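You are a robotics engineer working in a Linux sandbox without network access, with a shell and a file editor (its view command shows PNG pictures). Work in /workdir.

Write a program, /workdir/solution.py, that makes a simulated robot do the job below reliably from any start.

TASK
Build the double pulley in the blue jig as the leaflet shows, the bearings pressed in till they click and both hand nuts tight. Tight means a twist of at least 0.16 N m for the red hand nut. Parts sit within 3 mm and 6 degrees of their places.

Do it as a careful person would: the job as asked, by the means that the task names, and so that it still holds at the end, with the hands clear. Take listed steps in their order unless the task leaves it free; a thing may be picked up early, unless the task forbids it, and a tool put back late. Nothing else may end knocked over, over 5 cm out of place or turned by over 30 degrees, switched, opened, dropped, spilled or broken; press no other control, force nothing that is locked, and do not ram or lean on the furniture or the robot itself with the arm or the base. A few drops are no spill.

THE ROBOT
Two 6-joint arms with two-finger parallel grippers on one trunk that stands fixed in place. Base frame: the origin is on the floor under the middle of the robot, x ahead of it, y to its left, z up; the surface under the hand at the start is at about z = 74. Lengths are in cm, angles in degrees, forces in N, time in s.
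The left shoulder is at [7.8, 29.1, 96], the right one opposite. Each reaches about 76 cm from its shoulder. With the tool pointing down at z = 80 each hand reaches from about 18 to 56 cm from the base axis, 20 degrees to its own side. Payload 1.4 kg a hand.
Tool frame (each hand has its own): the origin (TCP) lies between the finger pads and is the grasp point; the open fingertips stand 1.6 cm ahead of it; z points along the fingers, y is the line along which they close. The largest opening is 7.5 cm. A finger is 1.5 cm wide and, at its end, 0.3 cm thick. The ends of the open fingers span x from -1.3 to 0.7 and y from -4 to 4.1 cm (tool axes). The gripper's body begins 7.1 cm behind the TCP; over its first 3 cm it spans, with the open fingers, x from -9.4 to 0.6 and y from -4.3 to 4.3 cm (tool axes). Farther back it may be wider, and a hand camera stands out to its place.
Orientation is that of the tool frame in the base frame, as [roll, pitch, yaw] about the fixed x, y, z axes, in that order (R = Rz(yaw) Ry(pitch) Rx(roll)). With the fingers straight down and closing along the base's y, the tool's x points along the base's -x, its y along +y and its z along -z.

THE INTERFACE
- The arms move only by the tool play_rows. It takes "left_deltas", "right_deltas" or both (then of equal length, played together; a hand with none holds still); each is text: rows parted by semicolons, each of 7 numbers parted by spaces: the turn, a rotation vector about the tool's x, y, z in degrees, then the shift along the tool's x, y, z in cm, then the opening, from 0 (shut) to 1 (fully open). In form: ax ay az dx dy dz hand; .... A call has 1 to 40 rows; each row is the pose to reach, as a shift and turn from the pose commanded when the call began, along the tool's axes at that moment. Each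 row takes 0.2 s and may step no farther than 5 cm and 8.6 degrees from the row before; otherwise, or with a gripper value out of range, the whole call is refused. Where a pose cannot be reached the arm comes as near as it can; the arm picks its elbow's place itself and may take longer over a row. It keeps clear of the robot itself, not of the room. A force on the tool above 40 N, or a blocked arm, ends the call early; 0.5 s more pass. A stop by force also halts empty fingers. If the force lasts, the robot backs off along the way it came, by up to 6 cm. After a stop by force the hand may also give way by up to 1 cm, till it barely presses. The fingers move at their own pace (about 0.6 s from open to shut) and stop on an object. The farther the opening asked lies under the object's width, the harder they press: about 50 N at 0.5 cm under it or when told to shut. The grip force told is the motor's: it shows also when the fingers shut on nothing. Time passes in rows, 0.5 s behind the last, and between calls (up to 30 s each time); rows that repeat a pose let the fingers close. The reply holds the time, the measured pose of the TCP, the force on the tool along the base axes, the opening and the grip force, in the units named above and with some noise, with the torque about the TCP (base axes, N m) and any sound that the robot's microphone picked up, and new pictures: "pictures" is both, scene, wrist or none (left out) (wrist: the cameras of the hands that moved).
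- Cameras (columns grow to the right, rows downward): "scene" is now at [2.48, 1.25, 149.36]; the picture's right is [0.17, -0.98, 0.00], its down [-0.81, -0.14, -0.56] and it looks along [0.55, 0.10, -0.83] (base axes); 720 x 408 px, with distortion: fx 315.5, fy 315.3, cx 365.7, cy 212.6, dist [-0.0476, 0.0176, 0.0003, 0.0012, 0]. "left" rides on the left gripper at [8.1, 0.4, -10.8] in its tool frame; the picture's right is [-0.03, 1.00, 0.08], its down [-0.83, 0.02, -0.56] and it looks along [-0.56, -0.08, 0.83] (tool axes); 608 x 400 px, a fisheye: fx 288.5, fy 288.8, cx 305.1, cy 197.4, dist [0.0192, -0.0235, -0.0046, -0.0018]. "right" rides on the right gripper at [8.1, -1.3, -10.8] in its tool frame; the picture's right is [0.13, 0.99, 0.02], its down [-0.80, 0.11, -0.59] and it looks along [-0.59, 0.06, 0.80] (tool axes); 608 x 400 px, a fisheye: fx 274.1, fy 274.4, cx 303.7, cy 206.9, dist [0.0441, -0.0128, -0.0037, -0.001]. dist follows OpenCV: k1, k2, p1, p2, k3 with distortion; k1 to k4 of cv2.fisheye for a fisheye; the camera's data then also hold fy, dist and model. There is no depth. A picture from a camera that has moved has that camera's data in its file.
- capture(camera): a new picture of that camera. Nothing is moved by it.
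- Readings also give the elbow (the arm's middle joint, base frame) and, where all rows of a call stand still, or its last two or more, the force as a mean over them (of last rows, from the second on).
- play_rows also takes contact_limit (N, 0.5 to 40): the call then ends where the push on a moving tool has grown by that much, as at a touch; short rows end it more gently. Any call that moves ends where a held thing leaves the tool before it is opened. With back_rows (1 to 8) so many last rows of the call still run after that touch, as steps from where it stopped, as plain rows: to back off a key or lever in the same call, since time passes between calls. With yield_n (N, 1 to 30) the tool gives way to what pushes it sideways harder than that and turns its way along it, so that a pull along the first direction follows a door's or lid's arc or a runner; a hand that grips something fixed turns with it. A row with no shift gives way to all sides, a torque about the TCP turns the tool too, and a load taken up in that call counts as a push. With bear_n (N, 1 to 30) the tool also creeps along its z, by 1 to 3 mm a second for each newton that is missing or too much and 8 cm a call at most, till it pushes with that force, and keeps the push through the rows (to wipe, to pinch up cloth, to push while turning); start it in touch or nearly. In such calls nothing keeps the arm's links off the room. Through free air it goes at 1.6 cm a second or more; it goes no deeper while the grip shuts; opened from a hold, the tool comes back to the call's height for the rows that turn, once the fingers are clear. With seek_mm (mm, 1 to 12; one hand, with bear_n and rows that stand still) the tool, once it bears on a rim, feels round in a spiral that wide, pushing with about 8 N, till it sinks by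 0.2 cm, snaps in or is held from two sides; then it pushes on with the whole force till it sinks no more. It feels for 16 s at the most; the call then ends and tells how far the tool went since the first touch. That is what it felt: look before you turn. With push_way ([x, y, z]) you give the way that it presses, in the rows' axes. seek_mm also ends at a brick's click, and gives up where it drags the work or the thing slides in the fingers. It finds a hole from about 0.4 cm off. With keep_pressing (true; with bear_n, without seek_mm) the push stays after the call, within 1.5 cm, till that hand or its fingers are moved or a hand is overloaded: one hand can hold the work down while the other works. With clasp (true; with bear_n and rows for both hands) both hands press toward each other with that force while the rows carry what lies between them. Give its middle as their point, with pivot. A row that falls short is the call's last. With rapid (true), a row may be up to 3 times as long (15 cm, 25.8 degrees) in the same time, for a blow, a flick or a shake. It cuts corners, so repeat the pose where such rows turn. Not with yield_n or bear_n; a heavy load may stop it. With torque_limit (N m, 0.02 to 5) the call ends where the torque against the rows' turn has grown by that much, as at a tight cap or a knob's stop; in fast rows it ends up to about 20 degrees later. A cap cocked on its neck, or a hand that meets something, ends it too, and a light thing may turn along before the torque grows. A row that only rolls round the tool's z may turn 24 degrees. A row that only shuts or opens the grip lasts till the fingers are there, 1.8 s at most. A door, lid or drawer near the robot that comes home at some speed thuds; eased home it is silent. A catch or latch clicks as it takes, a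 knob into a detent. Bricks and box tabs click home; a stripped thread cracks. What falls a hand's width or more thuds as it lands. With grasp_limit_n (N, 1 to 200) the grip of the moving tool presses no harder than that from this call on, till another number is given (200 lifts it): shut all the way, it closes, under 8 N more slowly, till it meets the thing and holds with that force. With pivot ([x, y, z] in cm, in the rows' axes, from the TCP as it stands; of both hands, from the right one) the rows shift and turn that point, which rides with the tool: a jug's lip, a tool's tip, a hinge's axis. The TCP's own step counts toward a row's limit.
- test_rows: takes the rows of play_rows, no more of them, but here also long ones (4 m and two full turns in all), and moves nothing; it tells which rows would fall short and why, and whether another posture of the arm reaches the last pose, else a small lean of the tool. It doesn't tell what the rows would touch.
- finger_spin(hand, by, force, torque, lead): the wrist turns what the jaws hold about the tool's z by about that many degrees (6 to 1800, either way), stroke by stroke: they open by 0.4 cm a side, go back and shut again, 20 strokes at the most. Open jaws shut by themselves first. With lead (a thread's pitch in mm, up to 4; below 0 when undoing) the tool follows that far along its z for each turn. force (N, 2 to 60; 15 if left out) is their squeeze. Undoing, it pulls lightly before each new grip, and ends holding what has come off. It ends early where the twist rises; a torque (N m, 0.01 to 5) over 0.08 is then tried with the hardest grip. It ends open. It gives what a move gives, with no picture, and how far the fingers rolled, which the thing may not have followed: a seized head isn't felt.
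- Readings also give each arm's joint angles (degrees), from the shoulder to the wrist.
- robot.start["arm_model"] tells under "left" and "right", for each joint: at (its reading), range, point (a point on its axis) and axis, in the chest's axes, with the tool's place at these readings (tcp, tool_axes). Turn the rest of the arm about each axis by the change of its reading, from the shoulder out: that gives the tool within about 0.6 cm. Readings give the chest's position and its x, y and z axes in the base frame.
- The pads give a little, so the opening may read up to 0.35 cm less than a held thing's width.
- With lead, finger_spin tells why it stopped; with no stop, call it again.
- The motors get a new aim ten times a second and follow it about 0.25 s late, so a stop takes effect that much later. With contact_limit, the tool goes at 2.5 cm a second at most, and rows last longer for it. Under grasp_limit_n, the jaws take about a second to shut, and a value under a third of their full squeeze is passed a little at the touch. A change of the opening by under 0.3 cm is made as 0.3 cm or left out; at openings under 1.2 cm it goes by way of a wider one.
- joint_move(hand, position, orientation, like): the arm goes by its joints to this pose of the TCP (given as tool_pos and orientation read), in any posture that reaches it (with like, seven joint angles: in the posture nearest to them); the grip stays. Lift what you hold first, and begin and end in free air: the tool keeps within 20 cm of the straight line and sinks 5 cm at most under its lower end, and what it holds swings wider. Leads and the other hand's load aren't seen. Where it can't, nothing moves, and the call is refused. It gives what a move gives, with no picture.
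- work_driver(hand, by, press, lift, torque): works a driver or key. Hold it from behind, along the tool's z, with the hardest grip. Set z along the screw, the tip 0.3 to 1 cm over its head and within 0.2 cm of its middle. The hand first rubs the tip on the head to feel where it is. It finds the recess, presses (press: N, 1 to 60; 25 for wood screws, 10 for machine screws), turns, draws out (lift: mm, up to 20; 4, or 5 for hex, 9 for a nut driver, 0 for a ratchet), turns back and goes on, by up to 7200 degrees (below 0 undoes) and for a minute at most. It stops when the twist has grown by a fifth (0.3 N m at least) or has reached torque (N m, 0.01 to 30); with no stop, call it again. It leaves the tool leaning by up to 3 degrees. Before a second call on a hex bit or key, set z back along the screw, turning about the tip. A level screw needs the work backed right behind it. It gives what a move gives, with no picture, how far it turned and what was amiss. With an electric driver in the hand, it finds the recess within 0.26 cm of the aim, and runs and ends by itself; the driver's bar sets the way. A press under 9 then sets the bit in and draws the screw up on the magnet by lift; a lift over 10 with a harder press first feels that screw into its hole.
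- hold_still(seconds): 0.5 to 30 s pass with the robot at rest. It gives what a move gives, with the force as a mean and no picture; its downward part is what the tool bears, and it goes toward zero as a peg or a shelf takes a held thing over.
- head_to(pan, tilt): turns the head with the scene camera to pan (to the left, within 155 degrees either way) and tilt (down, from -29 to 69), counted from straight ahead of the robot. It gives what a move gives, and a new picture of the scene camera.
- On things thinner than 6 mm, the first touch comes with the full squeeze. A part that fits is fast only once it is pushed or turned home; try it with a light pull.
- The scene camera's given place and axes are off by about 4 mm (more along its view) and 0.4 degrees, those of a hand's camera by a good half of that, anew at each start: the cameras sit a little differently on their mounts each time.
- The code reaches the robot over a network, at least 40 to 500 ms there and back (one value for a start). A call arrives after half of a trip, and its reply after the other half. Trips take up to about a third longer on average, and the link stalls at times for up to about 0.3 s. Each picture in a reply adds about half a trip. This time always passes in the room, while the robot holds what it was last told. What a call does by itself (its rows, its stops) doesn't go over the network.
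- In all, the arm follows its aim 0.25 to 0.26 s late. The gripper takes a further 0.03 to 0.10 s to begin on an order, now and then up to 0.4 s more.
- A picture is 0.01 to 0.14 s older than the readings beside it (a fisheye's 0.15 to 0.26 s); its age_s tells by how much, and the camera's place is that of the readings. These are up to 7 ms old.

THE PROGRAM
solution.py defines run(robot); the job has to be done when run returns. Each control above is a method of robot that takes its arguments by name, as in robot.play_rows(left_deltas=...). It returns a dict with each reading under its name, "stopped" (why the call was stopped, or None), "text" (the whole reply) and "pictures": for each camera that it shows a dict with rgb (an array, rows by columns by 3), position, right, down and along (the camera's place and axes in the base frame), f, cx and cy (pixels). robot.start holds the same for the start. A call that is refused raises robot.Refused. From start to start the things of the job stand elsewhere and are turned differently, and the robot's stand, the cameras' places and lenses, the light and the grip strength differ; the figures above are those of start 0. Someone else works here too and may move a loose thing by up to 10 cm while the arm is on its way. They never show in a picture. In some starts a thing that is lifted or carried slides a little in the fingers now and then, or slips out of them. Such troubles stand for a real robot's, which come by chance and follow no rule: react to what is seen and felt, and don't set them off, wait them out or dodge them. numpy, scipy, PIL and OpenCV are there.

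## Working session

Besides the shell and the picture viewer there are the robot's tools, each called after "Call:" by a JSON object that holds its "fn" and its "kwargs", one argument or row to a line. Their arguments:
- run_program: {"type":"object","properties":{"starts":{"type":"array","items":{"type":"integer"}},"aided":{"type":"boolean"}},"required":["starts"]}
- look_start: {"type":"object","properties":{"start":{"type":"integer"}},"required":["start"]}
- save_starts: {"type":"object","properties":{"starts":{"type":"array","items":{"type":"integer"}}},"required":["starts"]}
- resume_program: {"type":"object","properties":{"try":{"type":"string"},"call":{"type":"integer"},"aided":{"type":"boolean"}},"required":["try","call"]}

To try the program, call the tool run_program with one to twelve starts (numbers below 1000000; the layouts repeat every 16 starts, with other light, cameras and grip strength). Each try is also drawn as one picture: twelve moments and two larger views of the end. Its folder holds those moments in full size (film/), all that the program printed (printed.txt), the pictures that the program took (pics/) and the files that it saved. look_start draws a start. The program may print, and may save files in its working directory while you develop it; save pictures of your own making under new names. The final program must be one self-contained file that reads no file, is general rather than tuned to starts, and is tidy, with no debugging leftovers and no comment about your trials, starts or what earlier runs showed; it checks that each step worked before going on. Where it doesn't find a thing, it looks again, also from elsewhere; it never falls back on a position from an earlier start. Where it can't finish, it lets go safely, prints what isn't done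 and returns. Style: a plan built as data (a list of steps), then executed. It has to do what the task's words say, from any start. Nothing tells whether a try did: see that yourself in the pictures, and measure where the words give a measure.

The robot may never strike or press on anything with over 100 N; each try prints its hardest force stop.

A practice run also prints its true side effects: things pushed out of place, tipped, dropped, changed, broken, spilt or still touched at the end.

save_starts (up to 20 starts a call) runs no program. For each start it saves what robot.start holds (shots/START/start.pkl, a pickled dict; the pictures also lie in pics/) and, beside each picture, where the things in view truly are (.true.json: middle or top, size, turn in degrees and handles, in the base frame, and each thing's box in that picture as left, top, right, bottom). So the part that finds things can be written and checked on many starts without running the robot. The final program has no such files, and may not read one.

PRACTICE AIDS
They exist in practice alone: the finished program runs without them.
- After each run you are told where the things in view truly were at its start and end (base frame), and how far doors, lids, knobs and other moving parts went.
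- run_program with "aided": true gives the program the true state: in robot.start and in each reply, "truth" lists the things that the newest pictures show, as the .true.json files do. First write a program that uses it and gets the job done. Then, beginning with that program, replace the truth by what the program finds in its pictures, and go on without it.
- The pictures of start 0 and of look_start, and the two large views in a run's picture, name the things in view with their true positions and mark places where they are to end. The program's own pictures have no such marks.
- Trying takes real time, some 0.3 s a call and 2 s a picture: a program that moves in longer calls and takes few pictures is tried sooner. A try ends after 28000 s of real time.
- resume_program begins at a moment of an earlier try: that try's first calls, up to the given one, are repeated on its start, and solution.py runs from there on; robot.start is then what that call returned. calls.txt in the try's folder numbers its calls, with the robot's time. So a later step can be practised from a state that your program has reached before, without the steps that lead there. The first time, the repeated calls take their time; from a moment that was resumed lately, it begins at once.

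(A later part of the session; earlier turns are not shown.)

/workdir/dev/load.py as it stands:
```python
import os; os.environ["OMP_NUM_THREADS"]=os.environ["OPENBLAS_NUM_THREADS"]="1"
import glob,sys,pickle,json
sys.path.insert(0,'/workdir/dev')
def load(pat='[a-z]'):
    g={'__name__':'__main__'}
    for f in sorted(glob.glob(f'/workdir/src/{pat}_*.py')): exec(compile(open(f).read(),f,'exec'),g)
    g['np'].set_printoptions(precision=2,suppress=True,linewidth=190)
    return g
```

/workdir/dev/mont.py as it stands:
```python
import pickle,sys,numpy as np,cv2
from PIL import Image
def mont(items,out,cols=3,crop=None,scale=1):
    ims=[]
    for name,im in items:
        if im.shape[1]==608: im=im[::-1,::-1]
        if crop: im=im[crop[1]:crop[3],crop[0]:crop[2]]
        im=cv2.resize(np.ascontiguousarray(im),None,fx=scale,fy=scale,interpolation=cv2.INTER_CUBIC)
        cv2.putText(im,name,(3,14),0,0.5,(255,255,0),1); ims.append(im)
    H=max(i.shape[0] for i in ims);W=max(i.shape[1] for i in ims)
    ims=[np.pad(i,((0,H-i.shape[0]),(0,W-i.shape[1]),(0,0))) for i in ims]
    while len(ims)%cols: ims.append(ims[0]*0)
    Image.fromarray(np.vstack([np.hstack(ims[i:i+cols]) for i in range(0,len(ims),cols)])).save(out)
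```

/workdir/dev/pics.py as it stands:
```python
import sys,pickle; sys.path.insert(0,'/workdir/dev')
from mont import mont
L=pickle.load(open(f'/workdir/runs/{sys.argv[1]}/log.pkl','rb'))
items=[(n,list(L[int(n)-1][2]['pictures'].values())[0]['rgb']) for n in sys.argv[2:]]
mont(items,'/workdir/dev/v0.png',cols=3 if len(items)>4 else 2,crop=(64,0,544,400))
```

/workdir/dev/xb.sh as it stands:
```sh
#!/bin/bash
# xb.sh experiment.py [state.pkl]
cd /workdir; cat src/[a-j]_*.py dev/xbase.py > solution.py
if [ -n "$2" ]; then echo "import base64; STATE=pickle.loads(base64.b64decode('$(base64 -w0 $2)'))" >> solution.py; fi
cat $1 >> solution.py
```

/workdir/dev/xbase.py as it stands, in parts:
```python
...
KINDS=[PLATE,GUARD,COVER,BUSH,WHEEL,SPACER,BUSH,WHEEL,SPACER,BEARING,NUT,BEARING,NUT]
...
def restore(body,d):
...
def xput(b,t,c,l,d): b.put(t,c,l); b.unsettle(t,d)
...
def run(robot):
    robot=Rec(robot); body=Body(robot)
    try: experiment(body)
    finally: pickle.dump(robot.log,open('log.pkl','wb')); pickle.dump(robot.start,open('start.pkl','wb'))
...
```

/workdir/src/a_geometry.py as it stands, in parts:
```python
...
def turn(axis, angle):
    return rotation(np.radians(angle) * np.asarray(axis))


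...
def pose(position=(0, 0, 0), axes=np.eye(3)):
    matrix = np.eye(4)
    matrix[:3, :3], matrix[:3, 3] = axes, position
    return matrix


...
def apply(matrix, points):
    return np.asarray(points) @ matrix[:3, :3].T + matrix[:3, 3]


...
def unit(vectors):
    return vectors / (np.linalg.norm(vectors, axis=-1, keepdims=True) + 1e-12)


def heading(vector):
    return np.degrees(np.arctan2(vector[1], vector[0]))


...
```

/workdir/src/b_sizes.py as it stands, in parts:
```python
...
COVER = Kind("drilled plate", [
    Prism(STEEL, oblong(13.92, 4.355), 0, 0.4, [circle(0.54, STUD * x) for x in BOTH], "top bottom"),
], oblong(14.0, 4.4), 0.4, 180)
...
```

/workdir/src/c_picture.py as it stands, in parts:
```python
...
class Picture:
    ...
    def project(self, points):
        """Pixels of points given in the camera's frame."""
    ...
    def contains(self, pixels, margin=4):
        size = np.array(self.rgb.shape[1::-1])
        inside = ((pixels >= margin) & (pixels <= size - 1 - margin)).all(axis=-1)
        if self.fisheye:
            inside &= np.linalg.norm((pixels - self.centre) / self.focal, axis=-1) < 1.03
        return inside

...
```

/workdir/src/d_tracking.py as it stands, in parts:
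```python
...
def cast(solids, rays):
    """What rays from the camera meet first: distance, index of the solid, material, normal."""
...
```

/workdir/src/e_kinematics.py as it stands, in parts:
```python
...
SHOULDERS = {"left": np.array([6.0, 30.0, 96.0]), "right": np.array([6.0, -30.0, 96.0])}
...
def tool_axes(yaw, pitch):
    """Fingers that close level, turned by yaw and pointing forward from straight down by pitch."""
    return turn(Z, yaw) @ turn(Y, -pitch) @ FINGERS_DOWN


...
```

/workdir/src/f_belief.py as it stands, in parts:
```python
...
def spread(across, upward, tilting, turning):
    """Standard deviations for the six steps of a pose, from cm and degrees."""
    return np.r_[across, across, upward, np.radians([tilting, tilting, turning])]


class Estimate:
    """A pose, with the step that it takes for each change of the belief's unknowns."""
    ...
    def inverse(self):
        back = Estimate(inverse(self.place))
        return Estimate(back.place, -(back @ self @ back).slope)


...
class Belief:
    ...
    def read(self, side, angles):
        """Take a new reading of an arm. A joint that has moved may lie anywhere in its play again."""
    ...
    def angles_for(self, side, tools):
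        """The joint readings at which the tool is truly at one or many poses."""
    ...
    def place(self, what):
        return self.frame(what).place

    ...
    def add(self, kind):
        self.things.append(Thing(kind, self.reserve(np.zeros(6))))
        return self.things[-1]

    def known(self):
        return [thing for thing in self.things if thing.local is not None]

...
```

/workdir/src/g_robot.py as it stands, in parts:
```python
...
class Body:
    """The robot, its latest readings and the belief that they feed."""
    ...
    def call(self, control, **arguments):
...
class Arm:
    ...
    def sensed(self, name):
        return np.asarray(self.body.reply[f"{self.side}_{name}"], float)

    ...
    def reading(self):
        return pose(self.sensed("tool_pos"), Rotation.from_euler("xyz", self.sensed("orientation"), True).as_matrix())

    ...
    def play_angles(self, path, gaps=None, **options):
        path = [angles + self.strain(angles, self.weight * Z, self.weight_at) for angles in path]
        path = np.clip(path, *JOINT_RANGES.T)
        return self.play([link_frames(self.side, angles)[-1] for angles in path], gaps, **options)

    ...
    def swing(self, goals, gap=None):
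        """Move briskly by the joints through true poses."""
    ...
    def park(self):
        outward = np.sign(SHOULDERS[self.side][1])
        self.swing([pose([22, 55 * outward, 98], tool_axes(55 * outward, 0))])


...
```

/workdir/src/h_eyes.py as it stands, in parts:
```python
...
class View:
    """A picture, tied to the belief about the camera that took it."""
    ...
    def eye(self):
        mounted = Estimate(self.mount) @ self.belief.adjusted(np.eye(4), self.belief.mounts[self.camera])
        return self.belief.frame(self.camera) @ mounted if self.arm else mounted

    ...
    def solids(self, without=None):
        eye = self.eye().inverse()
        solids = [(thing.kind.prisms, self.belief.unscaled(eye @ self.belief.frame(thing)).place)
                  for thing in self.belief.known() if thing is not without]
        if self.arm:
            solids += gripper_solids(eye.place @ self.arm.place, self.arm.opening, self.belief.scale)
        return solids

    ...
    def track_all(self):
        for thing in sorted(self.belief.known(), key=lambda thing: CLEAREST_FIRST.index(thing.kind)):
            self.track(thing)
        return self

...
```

```bash
cd /workdir && head -12 runs/022_start6/printed.txt | cut -c1-180; python3 dev/pics.py 022_start6 2 7 60 134
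```

```text
M [ 0.09  0.05  0.04] yaw -105 2 turned F [-5.30  2.00  0.60] op 3.82 56.7 | hand nut [45.37  9.07 82.24] y39.2 t0.5 true [45.5, 9.2, 82.2] y40 t1 q0.58/2.0
M [-0.07  0.00  0.08] yaw -104 10 turned F [-0.60  0.00  0.10] op 3.81 57.5 | hand nut [45.44  9.11 82.23] y-104.4 t0.0 true [45.4, 8.9, 82.2] y-104 t0 q0.58/2.4
M [ 0.08  0.12  0.03] yaw -105 18 turned F [-3.90  2.50  1.80] op 3.82 56.9 | hand nut [45.44  9.10 82.13] y111.6 t0.2 true [45.4, 9.2, 82.1] y112 t0 q0.62/2.8
M [-0.03  0.05  0.09] yaw -104 26 turned F [-0.70  0.60  0.80] op 3.82 56.5 | hand nut [45.44  9.15 82.07] y-31.6 t0.1 true [45.6, 9.1, 82.0] y-31 t0 q0.57/3.1
saved n3.pkl at call 28
M [ 0.13  0.09  0.04] yaw -104 35 turned F [-2.90  0.00  1.00] op 3.82 57.2 | hand nut [45.42  9.17 82.02] y-176.2 t0.2 true [45.3, 9.2, 82.0] y-176 t0 q0.58/2.9
M [ 0.06  0.05  0.11] yaw -105 43 turned F [-4.60  2.00 -0.30] op 3.82 57.0 | hand nut [45.45  9.20 81.98] y41.1 t0.2 true [45.6, 9.3, 81.9] y41 t0 q0.61/3.5
M [ 0.20  0.19  0.08] yaw -105 51 turned F [-1.00 -2.20  2.80] op 3.82 57.2 | hand nut [45.45  9.17 81.91] y-104.3 t0.3 true [45.4, 9.0, 81.9] y-104 t0 q0.60/2.9
saved n6.pkl at call 53
M [ 0.11  0.07  0.07] yaw -104 60 turned F [-3.90  1.10  0.80] op 3.82 56.9 | hand nut [45.41  9.19 81.83] y112.5 t0.1 true [45.4, 9.3, 81.8] y113 t0 q0.61/4.2
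M [ 0.03  0.06  0.06] yaw -105 68 turned F [-2.40  1.40  0.50] op 3.82 57.0 | hand nut [45.44  9.19 81.79] y-32.3 t0.3 true [45.6, 9.1, 81.8] y-32 t0 q0.61/3.4
M [ 0.21  0.15  0.08] yaw -105 76 turned F [-0.10 -1.10  3.00] op 3.82 56.7 | hand nut [45.40  9.13 81.71] y-175.7 t0.1 true [45.3, 9.2, 81.7] y-175 t0 q0.55/3.9Traceback (most recent call last):
  File "/workdir/dev/pics.py", line 4, in <module>
    items=[(n,list(L[int(n)-1][2]['pictures'].values())[0]['rgb']) for n in sys.argv[2:]]
              ~~~~~~~~~~~~~~~~~~~~~~~~~~~~~~~~~~~~~~~~~^^^
IndexError: list index out of range
```

```bash
cd /workdir && cat > dev/x5.py <<'EOF'
def experiment(body):
    restore(body,STATE); b=body.belief; arm=body.arms['left']
    th=b.things[12]; T=arm.place; c=pose(b.place(th)[:3,3]); y0=heading(-arm.reading[:3,0])
    def about(a): return c@pose(axes=turn(Z,a))@inverse(c)@T
    last=0
    for a in [0,1,2,3,4,6,8,12,20,30,28,24,20,16,12,10,8,6,4,2,0,-2,-4,-6,-8,-10,-12,-15,-18,-21,-25,-30,-35,-40,-50,-60]:
        st=arm.play_angles(b.angles_for('left',np.array([about(x) for x in [*np.linspace(last,a,5)[1:],a,a]]))); last=a
        print(a,f"{heading(-arm.reading[:3,0])-y0:.1f}",arm.sensed('moment')[2],end=' | ')
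        if 'crack' in body.reply['text']: break
EOF
dev/xb.sh dev/x5.py runs/022_start6/s10.pkl
```

```text
(no output)
```

Call:
{"fn": "resume_program", "kwargs": {
  "try": "022_start6",
  "call": 489,
  "aided": true
}}

```text
start 6: the program ran to its end; ended at 1149 s after 36 calls; force stops 0; side effects: pb knob1 is still touched; picture: runs/023_start6/film.png
truly, at the start (base frame, cm): studded side plate middle [54.4, 37.4, 76.4], turned -11.0 degrees; orange cable guard middle [33.5, 27.5, 75.3], turned -29.0 degrees; drilled side plate middle [51.9, -21.8, 74.6], turned -65.0 degrees; brass bush middle [46.6, 24.8, 74.3], turned -55.0 degrees; black pulley wheel middle [37.9, 35.9, 74.3], turned -4.0 degrees; white spacer middle [45.1, 19.1, 73.7], turned 48.0 degrees; brass bush middle [31.6, 13.5, 74.3], turned 45.0 degrees; black pulley wheel middle [39.2, -21.2, 74.3], turned 107.0 degrees; white spacer middle [36.8, -9.8, 73.7], turned -110.0 degrees; ball bearing middle [53.0, 8.4, 73.7], turned -149.0 degrees; red hand nut middle [32.4, -31.1, 74.4], turned -173.0 degrees; ball bearing middle [30.9, 8.7, 73.7], turned -105.0 degrees; red hand nut middle [33.0, 0.2, 74.4], turned 67.0 degrees; plate rest middle [52.2, -22.1, 73.8], turned -92.0 degrees
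truly, at the end (base frame, cm): studded side plate middle [45.6, 4.7, 78.3], turned -90.0 degrees; orange cable guard middle [45.6, 4.7, 77.6], turned -89.0 degrees; drilled side plate middle [45.5, 4.6, 79.9], turned 90.0 degrees; black pulley wheel middle [45.5, 9.2, 77.4], turned -60.0 degrees; black pulley wheel middle [45.6, 0.2, 77.4], turned 141.0 degrees; red hand nut middle [32.4, -31.1, 74.4], turned -173.0 degrees; red hand nut middle [45.6, 9.0, 81.3], turned -90.0 degrees; leaflet middle [72.0, 3.9, 86.0], turned -99.0 degrees; plate rest middle [51.9, -22.2, 73.8], turned -90.0 degrees
0 0.0 -0.01 | 1 0.1 -0.08 | 2 0.4 -0.2 | 3 1.4 -0.17 | 4 2.3 -0.2 | 6 4.5 -0.23 | 8 6.9 -0.19 | 12 11.2 -0.12 | 20 19.6 -0.12 | 30 29.9 -0.11 | 28 29.1 0.05 | 24 25.0 0.07 | 20 20.9 0.05 | 16 16.6 0.08 | 12 12.9 0.06 | 10 11.2 0.08 | 8 9.1 0.14 | 6 7.2 0.15 | 4 5.2 0.13 | 2 3.3 0.18 | 0 1.6 0.13 | -2 -0.4 0.17 | -4 -2.3 0.2 | -6 -3.9 0.21 | -8 -6.3 0.24 | -10 -7.9 0.29 | -12 -10.1 0.26 | -15 -12.9 0.28 | -18 -14.7 0.48 | -21 -17.8 0.48 | -25 -22.1 0.4 | -30 -27.9 0.3 | -35 -29.7 0.94 | -40 -33.4 1.14 | -50 -43.9 0.89 | -60 -56.6 0.51 |
```

```bash
cd /workdir
cat > dev/x6.py <<'EOF'
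def experiment(body):
    for a in body.arms.values(): a.park()
    for pan in (0,-30,25): body.call('head_to',pan=pan,tilt=58)
    for side,s in (('left',1),('right',-1)):
        arm=body.arms[side]
        for az in (20,-10,-40):
            arm.swing([pose(SHOULDERS[side]+turn(Z,az*s)@[30,0,2],tool_axes(az*s,20))],7.5); body.robot.capture(camera=side)
        arm.park()
EOF
dev/xb.sh dev/x6.py
```

```text
(no output)
```

Call:
{"fn": "run_program", "kwargs": {
  "starts": [0,1,2,3,4,5,7,8,9,10,12,13],
  "aided": true
}}

```text
start 0: the program ran to its end; ended at 44 s after 19 calls; force stops 0; side effects: none; picture: runs/024_start0/film.png
truly, at the start (base frame, cm): studded side plate middle [39.7, 19.4, 77.1], turned 121.0 degrees; orange cable guard middle [48.9, 30.5, 76.0], turned 45.0 degrees; drilled side plate middle [48.9, -11.9, 75.3], turned 107.0 degrees; brass bush middle [32.6, 12.8, 75.0], turned 42.0 degrees; black pulley wheel middle [58.0, 45.3, 75.0], turned -142.0 degrees; white spacer middle [39.5, 31.9, 74.5], turned -131.0 degrees; brass bush middle [34.1, -6.1, 75.0], turned 139.0 degrees; black pulley wheel middle [46.4, -29.7, 75.0], turned 59.0 degrees; white spacer middle [37.8, 37.4, 74.5], turned -98.0 degrees; ball bearing middle [60.1, 14.0, 74.5], turned 78.0 degrees; red hand nut middle [29.6, 36.0, 75.1], turned -111.0 degrees; ball bearing middle [35.6, -15.3, 74.5], turned 2.0 degrees; red hand nut middle [62.7, -7.7, 75.1], turned 166.0 degrees; plate rest middle [48.3, -11.8, 74.5], turned -70.0 degrees
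truly, at the end (base frame, cm): studded side plate middle [39.7, 19.4, 77.1], turned 121.0 degrees; orange cable guard middle [48.9, 30.5, 76.0], turned 45.0 degrees; drilled side plate middle [48.9, -11.9, 75.3], turned 107.0 degrees; brass bush middle [32.6, 12.8, 75.0], turned 42.0 degrees; black pulley wheel middle [58.0, 45.3, 75.0], turned -142.0 degrees; white spacer middle [39.5, 31.9, 74.5], turned -131.0 degrees; brass bush middle [34.1, -6.1, 75.0], turned 139.0 degrees; black pulley wheel middle [46.4, -29.7, 75.0], turned 59.0 degrees; white spacer middle [37.8, 37.4, 74.5], turned -98.0 degrees; ball bearing middle [60.1, 14.0, 74.5], turned 78.0 degrees; red hand nut middle [29.6, 36.0, 75.1], turned -111.0 degrees; ball bearing middle [35.6, -15.3, 74.5], turned 2.0 degrees; red hand nut middle [62.7, -7.7, 75.1], turned 166.0 degrees

start 1: the program ran to its end; ended at 45 s after 19 calls; force stops 0; side effects: none; picture: runs/024_start1/film.png
truly, at the start (base frame, cm): studded side plate middle [68.4, 36.3, 76.5], turned -79.0 degrees; orange cable guard middle [61.0, 4.1, 75.4], turned -94.0 degrees; drilled side plate middle [63.6, -17.7, 74.9], turned 129.0 degrees; brass bush middle [40.8, -10.3, 74.4], turned -8.0 degrees; black pulley wheel middle [37.1, -22.2, 74.5], turned -22.0 degrees; white spacer middle [35.7, -1.6, 73.9], turned 32.0 degrees; brass bush middle [52.2, -15.7, 74.4], turned 50.0 degrees; black pulley wheel middle [51.8, 39.2, 74.5], turned 120.0 degrees; white spacer middle [64.6, -30.4, 73.9], turned 3.0 degrees; ball bearing middle [38.2, 14.8, 73.9], turned -141.0 degrees; red hand nut middle [41.5, 11.4, 74.6], turned -169.0 degrees; ball bearing middle [32.1, 10.3, 73.9], turned -139.0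 degrees; red hand nut middle [27.9, 33.8, 74.6], turned -88.0 degrees
truly, at the end (base frame, cm): studded side plate middle [68.4, 36.3, 76.5], turned -79.0 degrees; orange cable guard middle [61.0, 4.1, 75.4], turned -94.0 degrees; drilled side plate middle [63.6, -17.7, 74.9], turned 129.0 degrees; brass bush middle [40.8, -10.3, 74.4], turned -8.0 degrees; black pulley wheel middle [37.1, -22.2, 74.5], turned -22.0 degrees; white spacer middle [35.7, -1.6, 73.9], turned 32.0 degrees; brass bush middle [52.2, -15.7, 74.4], turned 50.0 degrees; black pulley wheel middle [51.8, 39.2, 74.5], turned 120.0 degrees; white spacer middle [64.6, -30.4, 73.9], turned 3.0 degrees; ball bearing middle [38.2, 14.8, 73.9], turned -141.0 degrees; red hand nut middle [41.5, 11.4, 74.6], turned -169.0 degrees; ball bearing middle [32.1, 10.3, 73.9], turned -139.0 degrees; red hand nut middle [27.9, 33.8, 74.6], turned -88.0 degrees

start 2: the program ran to its end; ended at 47 s after 19 calls; force stops 0; side effects: none; picture: runs/024_start2/film.png
truly, at the start (base frame, cm): studded side plate middle [44.0, 27.6, 76.7], turned 93.0 degrees; orange cable guard middle [39.5, 16.6, 75.6], turned -167.0 degrees; drilled side plate middle [58.3, -20.5, 74.9], turned -59.0 degrees; brass bush middle [42.1, -29.9, 74.6], turned -147.0 degrees; black pulley wheel middle [38.6, 3.4, 74.6], turned -119.0 degrees; white spacer middle [33.3, -4.6, 74.0], turned -68.0 degrees; brass bush middle [33.7, -25.7, 74.6], turned 105.0 degrees; black pulley wheel middle [35.3, -39.1, 74.6], turned 70.0 degrees; white spacer middle [32.3, -0.3, 74.0], turned 154.0 degrees; ball bearing middle [60.7, 18.9, 74.0], turned -12.0 degrees; red hand nut middle [31.4, 17.8, 74.7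], turned -14.0 degrees; ball bearing middle [58.1, -3.9, 74.0], turned 62.0 degrees; red hand nut middle [41.1, -8.9, 74.7], turned -11.0 degrees; plate rest middle [58.4, -20.2, 74.1], turned -76.0 degrees
truly, at the end (base frame, cm): studded side plate middle [44.0, 27.6, 76.7], turned 93.0 degrees; orange cable guard middle [39.5, 16.6, 75.6], turned -167.0 degrees; drilled side plate middle [58.3, -20.5, 74.9], turned -59.0 degrees; brass bush middle [42.1, -29.9, 74.6], turned -147.0 degrees; black pulley wheel middle [38.6, 3.4, 74.6], turned -119.0 degrees; white spacer middle [33.3, -4.6, 74.0], turned -68.0 degrees; brass bush middle [33.7, -25.7, 74.6], turned 105.0 degrees; black pulley wheel middle [35.3, -39.1, 74.6], turned 70.0 degrees; white spacer middle [32.3, -0.3, 74.0], turned 154.0 degrees; ball bearing middle [60.7, 18.9, 74.0], turned -12.0 degrees; red hand nut middle [31.4, 17.8, 74.7], turned -14.0 degrees; ball bearing middle [58.1, -3.9, 74.0], turned 62.0 degrees; red hand nut middle [41.1, -8.9, 74.7], turned -11.0 degrees; yellow weight plate middle [44.2, 81.9, 77.2], turned -4.0 degrees; red weight plate middle [44.5, 86.3, 79.1], turned -4.0 degrees

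start 3: the program ran to its end; ended at 46 s after 19 calls; force stops 0; side effects: none; picture: runs/024_start3/film.png
truly, at the start (base frame, cm): studded side plate middle [65.0, -10.1, 77.8], turned -63.0 degrees; orange cable guard middle [36.4, 13.8, 76.7], turned -152.0 degrees; drilled side plate middle [64.2, -33.1, 76.0], turned 95.0 degrees; brass bush middle [50.3, 13.5, 75.7], turned 149.0 degrees; black pulley wheel middle [53.3, -27.6, 75.7], turned 138.0 degrees; white spacer middle [38.5, 0.4, 75.1], turned -28.0 degrees; brass bush middle [47.0, 8.6, 75.7], turned 109.0 degrees; black pulley wheel middle [49.2, -36.7, 75.7], turned 53.0 degrees; white spacer middle [35.8, -20.0, 75.1], turned -123.0 degrees; ball bearing middle [33.7, 23.0, 75.1], turned -160.0 degrees; red hand nut middle [46.5, 22.5, 75.8], turned -73.0 degrees; ball bearing middle [44.4, -8.5, 75.1], turned 109.0 degrees; red hand nut middle [39.4, -24.6, 75.8], turned 55.0 degrees
truly, at the end (base frame, cm): studded side plate middle [65.0, -10.1, 77.8], turned -63.0 degrees; orange cable guard middle [36.4, 13.8, 76.7], turned -152.0 degrees; drilled side plate middle [64.2, -33.1, 76.0], turned 95.0 degrees; brass bush middle [50.3, 13.5, 75.7], turned 149.0 degrees; black pulley wheel middle [53.3, -27.6, 75.7], turned 138.0 degrees; white spacer middle [38.5, 0.4, 75.1], turned -28.0 degrees; brass bush middle [47.0, 8.6, 75.7], turned 109.0 degrees; black pulley wheel middle [49.2, -36.7, 75.7], turned 53.0 degrees; white spacer middle [35.8, -20.0, 75.1], turned -123.0 degrees; ball bearing middle [33.7, 23.0, 75.1], turned -160.0 degrees; red hand nut middle [46.5, 22.5, 75.8], turned -73.0 degrees; ball bearing middle [44.4, -8.5, 75.1], turned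 109.0 degrees; red hand nut middle [39.4, -24.6, 75.8], turned 55.0 degrees; yellow weight plate middle [39.4, 72.8, 78.3], turned 1.0 degrees; red weight plate middle [39.3, 77.2, 80.2], turned 1.0 degrees; blue weight plate middle [39.3, 81.6, 79.1], turned 1.0 degrees

start 4: the program ran to its end; ended at 46 s after 19 calls; force stops 0; side effects: none; picture: runs/024_start4/film.png
truly, at the start (base frame, cm): studded side plate middle [57.5, -10.4, 77.8], turned -157.0 degrees; orange cable guard middle [28.6, -48.7, 76.6], turned -94.0 degrees; drilled side plate middle [44.6, -58.3, 76.1], turned 61.0 degrees; brass bush middle [41.5, -26.6, 75.6], turned 88.0 degrees; black pulley wheel middle [70.6, -26.1, 75.7], turned -55.0 degrees; white spacer middle [42.9, -19.9, 75.1], turned -172.0 degrees; brass bush middle [61.2, -49.7, 75.6], turned 160.0 degrees; black pulley wheel middle [35.8, -45.3, 75.7], turned 123.0 degrees; white spacer middle [47.4, -64.3, 75.1], turned 46.0 degrees; ball bearing middle [49.3, 2.1, 75.1], turned -145.0 degrees; red hand nut middle [30.9, -38.1, 75.8], turned -118.0 degrees; ball bearing middle [41.8, -37.3, 75.1], turned -121.0 degrees; red hand nut middle [62.3, -36.2, 75.8], turned -101.0 degrees; plate rest middle [44.2, -58.4, 75.2], turned -99.0 degrees
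truly, at the end (base frame, cm): studded side plate middle [57.5, -10.4, 77.8], turned -157.0 degrees; orange cable guard middle [28.6, -48.7, 76.6], turned -94.0 degrees; drilled side plate middle [44.6, -58.3, 76.1], turned 61.0 degrees; brass bush middle [41.5, -26.6, 75.6], turned 88.0 degrees; black pulley wheel middle [70.6, -26.1, 75.7], turned -55.0 degrees; white spacer middle [42.9, -19.9, 75.1], turned -172.0 degrees; brass bush middle [61.2, -49.7, 75.6], turned 160.0 degrees; black pulley wheel middle [35.8, -45.3, 75.7], turned 123.0 degrees; white spacer middle [47.4, -64.3, 75.1], turned 46.0 degrees; ball bearing middle [49.3, 2.1, 75.1], turned -145.0 degrees; red hand nut middle [30.9, -38.1, 75.8], turned -118.0 degrees; ball bearing middle [41.8, -37.3, 75.1], turned -121.0 degrees; red hand nut middle [62.3, -36.2, 75.8], turned -101.0 degrees; plate rest middle [44.2, -58.4, 75.2], turned -99.0 degrees

start 5: the program ran to its end; ended at 43 s after 19 calls; force stops 0; side effects: none; picture: runs/024_start5/film.png
truly, at the start (base frame, cm): studded side plate middle [59.7, 4.7, 78.0], turned -132.0 degrees; orange cable guard middle [61.9, -22.0, 76.9], turned 30.0 degrees; drilled side plate middle [50.6, -37.9, 76.3], turned 116.0 degrees; brass bush middle [39.1, -15.8, 76.0], turned 114.0 degrees; black pulley wheel middle [43.6, 20.2, 76.0], turned 150.0 degrees; white spacer middle [30.8, -50.0, 75.5], turned -123.0 degrees; brass bush middle [36.3, -0.8, 76.0], turned 19.0 degrees; black pulley wheel middle [31.3, -33.7, 76.0], turned -33.0 degrees; white spacer middle [28.3, -27.8, 75.5], turned 120.0 degrees; ball bearing middle [62.1, -6.1, 75.5], turned 67.0 degrees; red hand nut middle [30.0, -11.6,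 76.1], turned 144.0 degrees; ball bearing middle [41.4, -34.8, 75.5], turned 87.0 degrees; red hand nut middle [47.6, -58.6, 76.1], turned 95.0 degrees; plate rest middle [50.9, -38.4, 75.6], turned -75.0 degrees
truly, at the end (base frame, cm): studded side plate middle [59.7, 4.7, 78.0], turned -132.0 degrees; orange cable guard middle [61.9, -22.0, 76.9], turned 30.0 degrees; drilled side plate middle [50.6, -37.9, 76.3], turned 116.0 degrees; brass bush middle [39.1, -15.8, 76.0], turned 114.0 degrees; black pulley wheel middle [43.6, 20.2, 76.0], turned 150.0 degrees; white spacer middle [30.8, -50.0, 75.5], turned -123.0 degrees; brass bush middle [36.3, -0.8, 76.0], turned 19.0 degrees; black pulley wheel middle [31.3, -33.7, 76.0], turned -33.0 degrees; white spacer middle [28.3, -27.8, 75.5], turned 120.0 degrees; ball bearing middle [62.1, -6.1, 75.5], turned 67.0 degrees; red hand nut middle [30.0, -11.6, 76.1], turned 144.0 degrees; ball bearing middle [41.4, -34.8, 75.5], turned 87.0 degrees; red hand nut middle [47.6, -58.6, 76.1], turned 95.0 degrees; yellow weight plate middle [54.1, 65.4, 78.7], turned -11.0 degrees; red weight plate middle [54.9, 69.8, 80.5], turned -11.0 degrees; plate rest middle [50.9, -38.4, 75.6], turned -75.0 degrees

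start 7: the program ran to its end; ended at 45 s after 19 calls; force stops 0; side effects: none; picture: runs/024_start7/film.png
truly, at the start (base frame, cm): studded side plate middle [62.7, 10.7, 76.5], turned -59.0 degrees; orange cable guard middle [67.4, 22.1, 75.4], turned 66.0 degrees; drilled side plate middle [56.0, -21.6, 74.6], turned 129.0 degrees; brass bush middle [55.9, 25.9, 74.4], turned 56.0 degrees; black pulley wheel middle [43.3, 30.3, 74.4], turned -55.0 degrees; white spacer middle [51.3, 18.6, 73.8], turned -113.0 degrees; brass bush middle [57.3, -30.6, 74.4], turned 0.0 degrees; black pulley wheel middle [33.5, -8.5, 74.4], turned 180.0 degrees; white spacer middle [45.8, -1.4, 73.8], turned 109.0 degrees; ball bearing middle [38.5, -1.7, 73.8], turned 83.0 degrees; red hand nut middle [43.2, 8.5, 74.5], turned 124.0 degrees; ball bearing middle [63.6, 31.6, 73.8], turned 133.0 degrees; red hand nut middle [33.1, 11.1, 74.5], turned 51.0 degrees
truly, at the end (base frame, cm): studded side plate middle [62.7, 10.7, 76.5], turned -59.0 degrees; orange cable guard middle [67.4, 22.1, 75.4], turned 66.0 degrees; drilled side plate middle [56.0, -21.6, 74.6], turned 129.0 degrees; brass bush middle [55.9, 25.9, 74.4], turned 56.0 degrees; black pulley wheel middle [43.3, 30.3, 74.4], turned -55.0 degrees; white spacer middle [51.3, 18.6, 73.8], turned -113.0 degrees; brass bush middle [57.3, -30.6, 74.4], turned 0.0 degrees; black pulley wheel middle [33.5, -8.5, 74.4], turned 180.0 degrees; white spacer middle [45.8, -1.4, 73.8], turned 109.0 degrees; ball bearing middle [38.5, -1.7, 73.8], turned 83.0 degrees; red hand nut middle [43.2, 8.5, 74.5], turned 124.0 degrees; ball bearing middle [63.6, 31.6, 73.8], turned 133.0 degrees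; red hand nut middle [33.1, 11.1, 74.5], turned 51.0 degrees

start 8: the program ran to its end; ended at 46 s after 19 calls; force stops 0; side effects: none; picture: runs/024_start8/film.png
truly, at the start (base frame, cm): studded side plate middle [66.7, 33.8, 77.0], turned -128.0 degrees; orange cable guard middle [30.2, -15.1, 75.9], turned -159.0 degrees; drilled side plate middle [60.1, -16.7, 75.4], turned 82.0 degrees; brass bush middle [33.4, 15.8, 75.0], turned -142.0 degrees; black pulley wheel middle [46.8, 42.7, 75.0], turned 137.0 degrees; white spacer middle [35.1, 37.6, 74.5], turned -62.0 degrees; brass bush middle [37.2, -14.2, 75.0], turned 122.0 degrees; black pulley wheel middle [36.6, -21.2, 75.0], turned 63.0 degrees; ball bearing middle [35.5, 28.4, 74.5], turned 117.0 degrees; red hand nut middle [37.0, 3.3, 75.1], turned 159.0 degrees; ball bearing middle [45.5, 15.9, 74.5], turned 85.0 degrees; red hand nut middle [34.2, -4.9, 75.1], turned 68.0 degrees; plate rest middle [60.0, -17.2, 74.6], turned -73.0 degrees
truly, at the end (base frame, cm): studded side plate middle [66.7, 33.8, 77.0], turned -128.0 degrees; orange cable guard middle [30.2, -15.1, 75.9], turned -159.0 degrees; drilled side plate middle [60.1, -16.7, 75.4], turned 82.0 degrees; brass bush middle [33.4, 15.8, 75.0], turned -142.0 degrees; black pulley wheel middle [46.8, 42.7, 75.0], turned 137.0 degrees; white spacer middle [35.1, 37.6, 74.5], turned -62.0 degrees; brass bush middle [37.2, -14.2, 75.0], turned 122.0 degrees; black pulley wheel middle [36.6, -21.2, 75.0], turned 63.0 degrees; white spacer middle [58.5, 8.3, 74.5], turned 152.0 degrees; ball bearing middle [35.5, 28.4, 74.5], turned 117.0 degrees; red hand nut middle [37.0, 3.3, 75.1], turned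 159.0 degrees; ball bearing middle [45.5, 15.9, 74.5], turned 85.0 degrees; red hand nut middle [34.2, -4.9, 75.1], turned 68.0 degrees

start 9: the program ran to its end; ended at 52 s after 19 calls; force stops 0; side effects: none; picture: runs/024_start9/film.png
truly, at the start (base frame, cm): studded side plate middle [52.0, 30.8, 77.1], turned -97.0 degrees; orange cable guard middle [37.4, 19.7, 76.0], turned 158.0 degrees; drilled side plate middle [52.3, -17.6, 75.4], turned 67.0 degrees; brass bush middle [62.4, -11.5, 75.0], turned 118.0 degrees; black pulley wheel middle [34.1, 45.5, 75.0], turned 124.0 degrees; white spacer middle [62.1, 12.8, 74.4], turned -29.0 degrees; brass bush middle [39.9, 28.2, 75.0], turned 126.0 degrees; black pulley wheel middle [44.5, -28.2, 75.0], turned -54.0 degrees; white spacer middle [31.0, -11.7, 74.4], turned -6.0 degrees; ball bearing middle [60.5, 7.3, 74.4], turned -84.0 degrees; red hand nut middle [33.0, 31.4, 75.1], turned -13.0 degrees; ball bearing middle [33.3, -24.6, 74.4], turned -165.0 degrees; red hand nut middle [31.0, 9.7, 75.1], turned -86.0 degrees; plate rest middle [52.8, -17.6, 74.6], turned -122.0 degrees
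truly, at the end (base frame, cm): studded side plate middle [52.0, 30.8, 77.1], turned -97.0 degrees; orange cable guard middle [37.4, 19.7, 76.0], turned 158.0 degrees; drilled side plate middle [52.3, -17.6, 75.4], turned 67.0 degrees; brass bush middle [62.4, -11.5, 75.0], turned 118.0 degrees; black pulley wheel middle [34.1, 45.5, 75.0], turned 124.0 degrees; white spacer middle [62.1, 12.8, 74.4], turned -29.0 degrees; brass bush middle [39.9, 28.2, 75.0], turned 126.0 degrees; black pulley wheel middle [44.5, -28.2, 75.0], turned -54.0 degrees; white spacer middle [31.0, -11.7, 74.4], turned -6.0 degrees; ball bearing middle [60.5, 7.3, 74.4], turned -84.0 degrees; red hand nut middle [33.0, 31.4, 75.1], turned -13.0 degrees; ball bearing middle [33.3, -24.6, 74.4], turned -165.0 degrees; red hand nut middle [31.0, 9.7, 75.1], turned -86.0 degrees

start 10: the program ran to its end; ended at 43 s after 19 calls; force stops 0; side effects: none; picture: runs/024_start10/film.png
truly, at the start (base frame, cm): studded side plate middle [71.2, 2.0, 76.3], turned 64.0 degrees; orange cable guard middle [35.3, -33.8, 75.2], turned 55.0 degrees; drilled side plate middle [52.0, -45.6, 74.6], turned -43.0 degrees; brass bush middle [44.9, -32.0, 74.2], turned 1.0 degrees; black pulley wheel middle [61.6, 21.4, 74.2], turned 39.0 degrees; white spacer middle [44.0, 23.9, 73.6], turned -79.0 degrees; brass bush middle [46.1, 17.5, 74.2], turned -35.0 degrees; black pulley wheel middle [40.3, -53.2, 74.2], turned 40.0 degrees; white spacer middle [61.1, -50.1, 73.6], turned -151.0 degrees; ball bearing middle [51.2, 21.7, 73.6], turned -159.0 degrees; red hand nut middle [42.8, -37.3, 74.3], turned 31.0 degrees; ball bearing middle [67.1, -17.0, 73.6], turned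 151.0 degrees; red hand nut middle [37.9, -8.9, 74.3], turned 174.0 degrees; plate rest middle [51.5, -45.7, 73.8], turned -79.0 degrees
truly, at the end (base frame, cm): studded side plate middle [71.2, 2.0, 76.3], turned 64.0 degrees; orange cable guard middle [35.3, -33.8, 75.2], turned 55.0 degrees; drilled side plate middle [52.0, -45.6, 74.6], turned -43.0 degrees; brass bush middle [44.9, -32.0, 74.2], turned 1.0 degrees; black pulley wheel middle [61.6, 21.4, 74.2], turned 39.0 degrees; white spacer middle [44.0, 23.9, 73.6], turned -79.0 degrees; brass bush middle [46.1, 17.5, 74.2], turned -35.0 degrees; black pulley wheel middle [40.3, -53.2, 74.2], turned 40.0 degrees; white spacer middle [61.1, -50.1, 73.6], turned -151.0 degrees; ball bearing middle [51.2, 21.7, 73.6], turned -159.0 degrees; red hand nut middle [42.8, -37.3, 74.3], turned 31.0 degrees; ball bearing middle [67.1, -17.0, 73.6], turned 151.0 degrees; red hand nut middle [37.9, -8.9, 74.3], turned 174.0 degrees; plate rest middle [51.5, -45.7, 73.8], turned -79.0 degrees

start 12: the program ran to its end; ended at 45 s after 19 calls; force stops 0; side effects: none; picture: runs/024_start12/film.png
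truly, at the start (base frame, cm): studded side plate middle [32.8, 25.7, 77.0], turned -94.0 degrees; orange cable guard middle [47.6, 13.4, 76.0], turned 122.0 degrees; drilled side plate middle [58.6, -27.5, 75.4], turned 86.0 degrees; brass bush middle [43.9, -32.7, 75.0], turned 140.0 degrees; black pulley wheel middle [53.7, 28.4, 75.1], turned -82.0 degrees; white spacer middle [33.3, 3.0, 74.5], turned -94.0 degrees; brass bush middle [42.9, 3.6, 75.0], turned 142.0 degrees; black pulley wheel middle [64.6, 0.4, 75.1], turned 144.0 degrees; white spacer middle [55.0, -15.3, 74.5], turned 69.0 degrees; ball bearing middle [57.4, 18.0, 74.5], turned -172.0 degrees; red hand nut middle [37.9, -21.9, 75.1], turned -77.0 degrees; ball bearing middle [49.9, -22.2, 74.5], turned -146.0 degrees; red hand nut middle [51.8, 18.2, 75.1], turned -164.0 degrees; plate rest middle [58.3, -27.1, 74.6], turned -105.0 degrees
truly, at the end (base frame, cm): studded side plate middle [32.8, 25.7, 77.0], turned -94.0 degrees; orange cable guard middle [47.6, 13.4, 76.0], turned 122.0 degrees; drilled side plate middle [58.6, -27.5, 75.4], turned 86.0 degrees; brass bush middle [43.9, -32.7, 75.0], turned 140.0 degrees; black pulley wheel middle [53.7, 28.4, 75.1], turned -82.0 degrees; white spacer middle [33.3, 3.0, 74.5], turned -94.0 degrees; brass bush middle [42.9, 3.6, 75.0], turned 142.0 degrees; black pulley wheel middle [64.6, 0.4, 75.1], turned 144.0 degrees; white spacer middle [55.0, -15.3, 74.5], turned 69.0 degrees; ball bearing middle [57.4, 18.0, 74.5], turned -172.0 degrees; red hand nut middle [37.9, -21.9, 75.1], turned -77.0 degrees; ball bearing middle [49.9, -22.2, 74.5], turned -146.0 degrees; red hand nut middle [51.8, 18.2, 75.1], turned -164.0 degrees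; yellow weight plate middle [33.6, 79.9, 77.7], turned 5.0 degrees; red weight plate middle [33.8, 82.1, 79.6], turned 2.0 degrees; slotted plate holder middle [33.6, 88.7, 75.3], turned -88.0 degrees

start 13: the program ran to its end; ended at 47 s after 19 calls; force stops 0; side effects: none; picture: runs/024_start13/film.png
truly, at the start (base frame, cm): studded side plate middle [61.2, 44.2, 76.4], turned 137.0 degrees; orange cable guard middle [49.7, 25.5, 75.3], turned 74.0 degrees; drilled side plate middle [64.1, -8.1, 74.5], turned 35.0 degrees; brass bush middle [41.2, 36.3, 74.3], turned -64.0 degrees; black pulley wheel middle [68.6, 25.6, 74.3], turned -165.0 degrees; white spacer middle [44.9, 4.3, 73.7], turned -12.0 degrees; brass bush middle [36.5, 26.2, 74.3], turned 148.0 degrees; black pulley wheel middle [66.5, 10.2, 74.3], turned -104.0 degrees; white spacer middle [49.2, 33.3, 73.7], turned -104.0 degrees; ball bearing middle [46.7, -26.1, 73.7], turned -76.0 degrees; red hand nut middle [41.6, 46.5, 74.4], turned -18.0 degrees; ball bearing middle [33.6, 4.4, 73.7], turned -39.0 degrees; red hand nut middle [44.8, -5.6, 74.4], turned -135.0 degrees; plate rest middle [64.3, -8.7, 73.8], turned -122.0 degrees
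truly, at the end (base frame, cm): studded side plate middle [61.2, 44.2, 76.4], turned 137.0 degrees; orange cable guard middle [49.7, 25.5, 75.3], turned 74.0 degrees; drilled side plate middle [64.1, -8.1, 74.5], turned 35.0 degrees; brass bush middle [41.2, 36.3, 74.3], turned -64.0 degrees; black pulley wheel middle [68.6, 25.6, 74.3], turned -165.0 degrees; white spacer middle [44.9, 4.3, 73.7], turned -12.0 degrees; brass bush middle [36.5, 26.2, 74.3], turned 148.0 degrees; black pulley wheel middle [66.5, 10.2, 74.3], turned -104.0 degrees; white spacer middle [49.2, 33.3, 73.7], turned -104.0 degrees; ball bearing middle [46.7, -26.1, 73.7], turned -76.0 degrees; red hand nut middle [41.6, 46.5, 74.4], turned -18.0 degrees; ball bearing middle [33.6, 4.4, 73.7], turned -39.0 degrees; red hand nut middle [44.8, -5.6, 74.4], turned -135.0 degrees
```

```bash
cd /workdir/dev && python3 - <<'EOF'
import pickle; from mont import mont
S=[0,1,2,3,4,5,7,8,9,10,12,13]
mont([(str(s),pickle.load(open(f'../runs/024_start{s}/log.pkl','rb'))[2][2]['pictures']['scene']['rgb']) for s in S],'v0.png',cols=3,crop=(110,50,690,320),scale=1.1)
EOF
```

```text
(no output)
```

View /workdir/dev/v0.png

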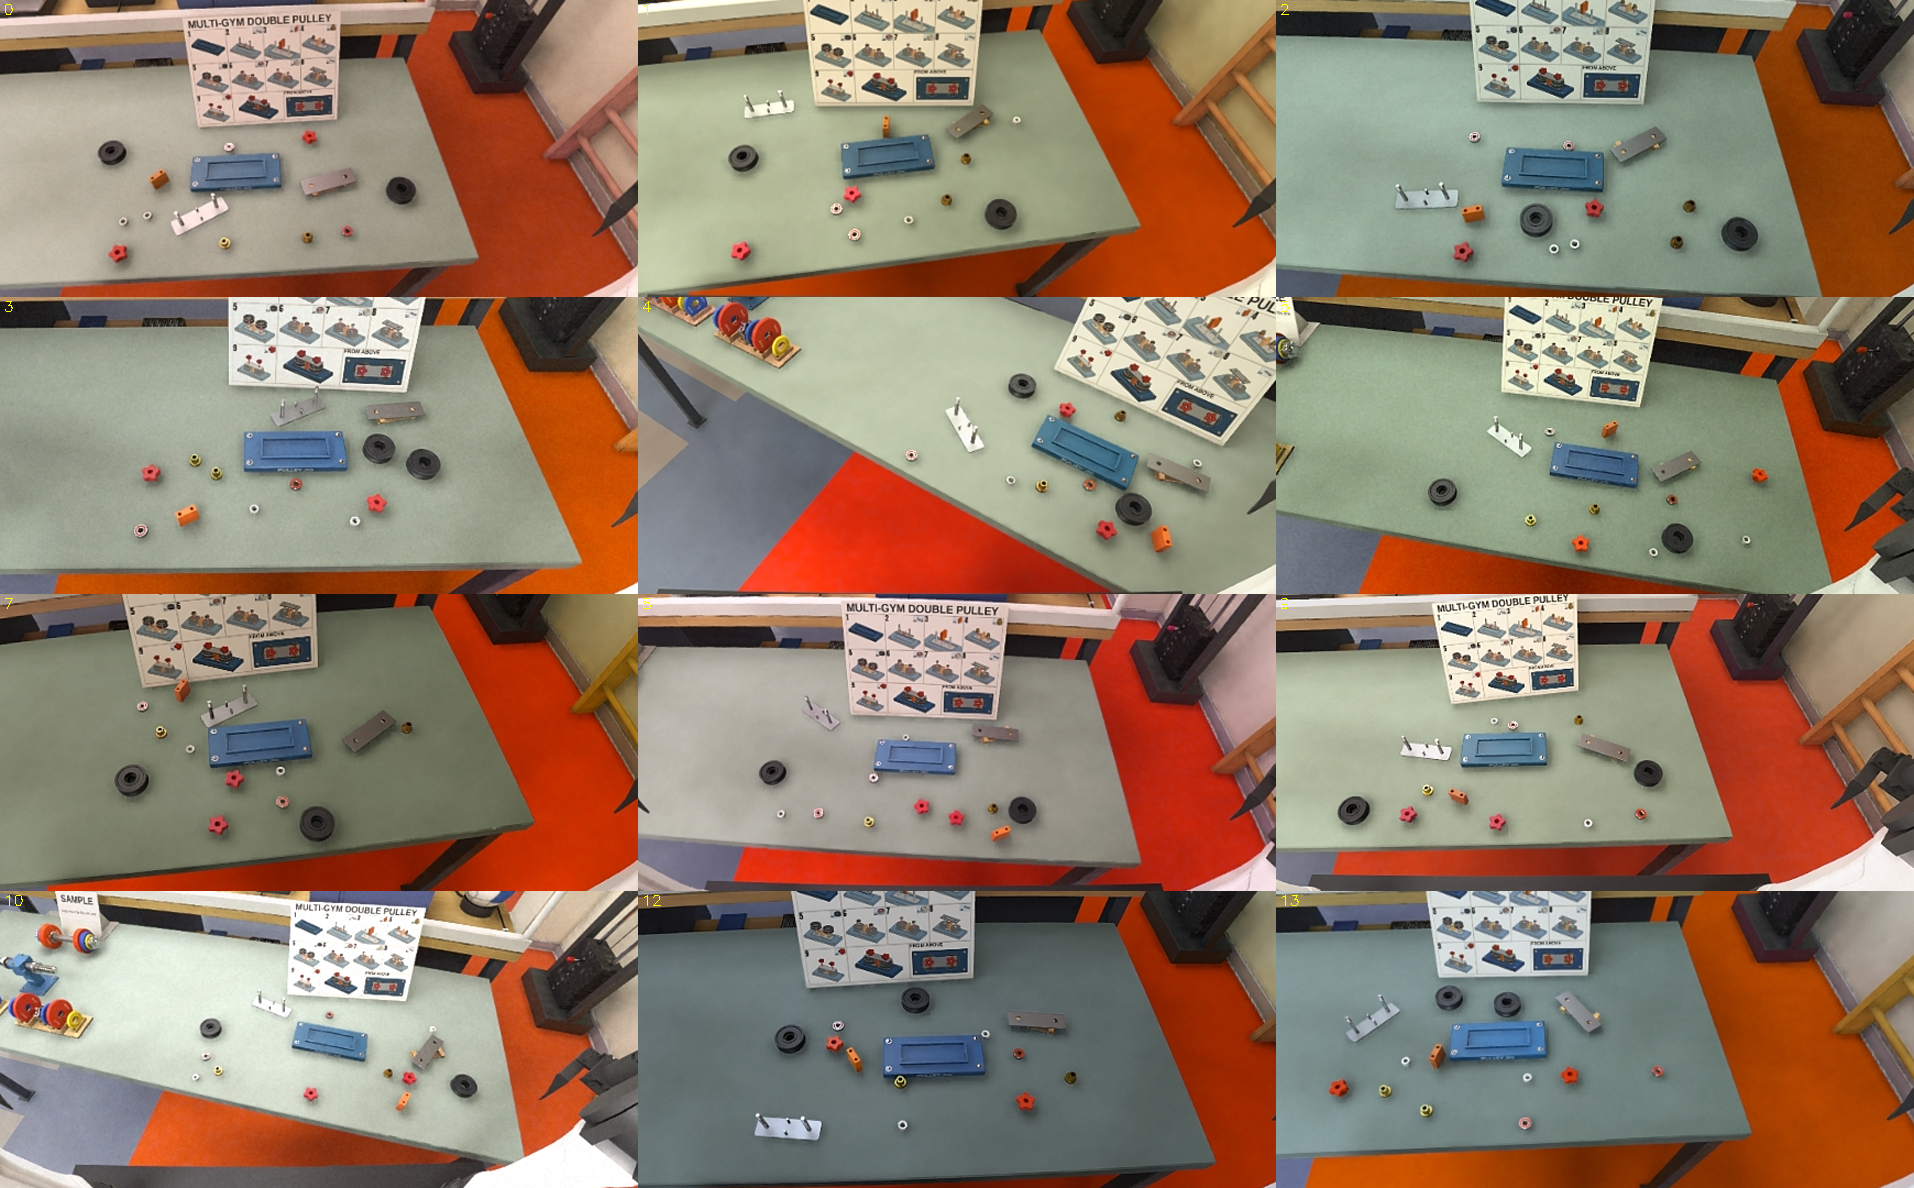

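```bash
cd /workdir && cat > src/i_search.py <<'EOF'
# --------------------------------------------------------------------------------------
# Searching a picture for things whose place is not known.
# --------------------------------------------------------------------------------------

CELL = 0.25
GROUND = np.stack(np.meshgrid(np.arange(14, 96, CELL), np.arange(-85, 75, CELL), 0, indexing="ij"), axis=-1)[:, :, 0]


def blurred(image, width):
    return cv2.GaussianBlur(np.asarray(image, np.float32), (0, 0), width / CELL)


def ramp(values, zero, one):
    return np.clip((values - zero) / (one - zero), 0, 1)


class Chart:
    """A picture laid out flat on the table top, with its colours measured against the bare table's."""

    def __init__(self, view):
        self.view, self.belief, self.eye = view, view.belief, view.eye().place
        points = apply(inverse(self.eye), GROUND + self.belief.table * Z)
        pixels, self.rays = view.picture.project(points), unit(points).reshape(-1, 3)
        self.shown = view.picture.contains(pixels) & (points[..., 2] > 0) & (unit(points) @ self.eye[2, :3] < -0.35)
        self.hide(view.solids())
        colours = np.log(view.picture.colours(pixels) + 15)
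        changes = np.linalg.norm(np.gradient(blurred(colours, 0.3), axis=(0, 1)), axis=(0, 3))
        middle = self.shown & (np.abs(GROUND[..., :2] - [46, 0]) < [20, 55]).all(axis=-1)
        even = self.shown & (changes < 3.5 * np.percentile(np.r_[changes[middle], 0], 30))
        _, patches = cv2.connectedComponents(cv2.erode(even.astype(np.uint8), None), connectivity=4)
        self.bare = (patches == 1 + np.bincount(patches[middle], minlength=2)[1:].argmax())
        weights = blurred(self.bare, 3.0)[..., None] + 1e-6
        red, green, blue = np.moveaxis(colours - blurred(colours * self.bare[..., None], 3.0) / weights, -1, 0)
        self.light, self.red, self.yellow = (red + green + blue) / 3, red - green, green - blue

    def hide(self, solids):
        covered = (cast(solids, self.rays)[1] >= 0).reshape(self.shown.shape)
        self.shown &= blurred(covered, 0.25) < 0.1
EOF
cat > dev/sv.py <<'EOF'
from load import load; import pickle,copy,glob,time; g=load(); exec(open('/workdir/dev/xbase.py').read().split('def run(')[0],g); globals().update(g)
from mont import mont
STARTS=[0,1,2,3,4,5,7,8,9,10,12,13]
def logof(s): return pickle.load(open(f'/workdir/runs/024_start{s}/log.pkl','rb'))
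def bodyat(r):
    class R: start=r
    body=Body(R)
    for s,a in body.arms.items(): body.belief.read(s,a.angles)
    return body
EOF
cat > dev/t7.py <<'EOF'
from sv import *
ims=[]; st={}
for s in STARTS:
    L=logof(s); r=L[2][2]; body=bodyat(r); b=body.belief; t0=time.time()
    b.mean[b.level]=r['truth'][0]['foot_top_z'][0]
    v=View(body,'scene',r['pictures']['scene']); c=Chart(v)
    for k,t in zip(KINDS,r['truth']): xput(b,b.add(k),None,Estimate(pose([*t['centre'][:2],1.15 if k is COVER else 0],turn(Z,t['yaw']))),spread(.1,.1 if k is COVER else 0,0,2))
    v.track_all(); own=cast(v.solids(),c.rays)[1].reshape(c.shown.shape)
    for i,k in enumerate(KINDS): m=own==i; st.setdefault(k.name,[]).append([*np.percentile(c.light[m],[20,50,80]),*np.percentile(c.red[m],[20,50,80]),*np.percentile(c.yellow[m],[20,50,80]),v.seen[b.things[i]].quality if v.seen[b.things[i]] else 0])
    im=np.clip(128+np.dstack([c.light+2*c.red,c.light,c.light-2*c.yellow])*200,0,255).astype(np.uint8); im[~c.bare]=im[~c.bare]*.8; im[~c.shown]=0; ims.append((str(s),im[::-1,::-1]))
for k,a in st.items(): print(k.ljust(14),np.min(a,0),'\n'+' '*14,np.median(a,0),'\n'+' '*14,np.max(a,0))
mont(ims,'v0.png',cols=3)
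EOF
cd dev && time python3 t7.py
```

```text
Traceback (most recent call last):
  File "/workdir/dev/t7.py", line 9, in <module>
    for i,k in enumerate(KINDS): m=own==i; st.setdefault(k.name,[]).append([*np.percentile(c.light[m],[20,50,80]),*np.percentile(c.red[m],[20,50,80]),*np.percentile(c.yellow[m],[20,50,80]),v.seen[b.things[i]].quality if v.seen[b.things[i]] else 0])
                                                                             ~~~~~~~~~~~~~^^^^^^^^^^^^^^^^^^^^^^^
IndexError: index -1 is out of bounds for axis 0 with size 0

real	0m2.791s
user	0m2.699s
sys	0m0.100s
```

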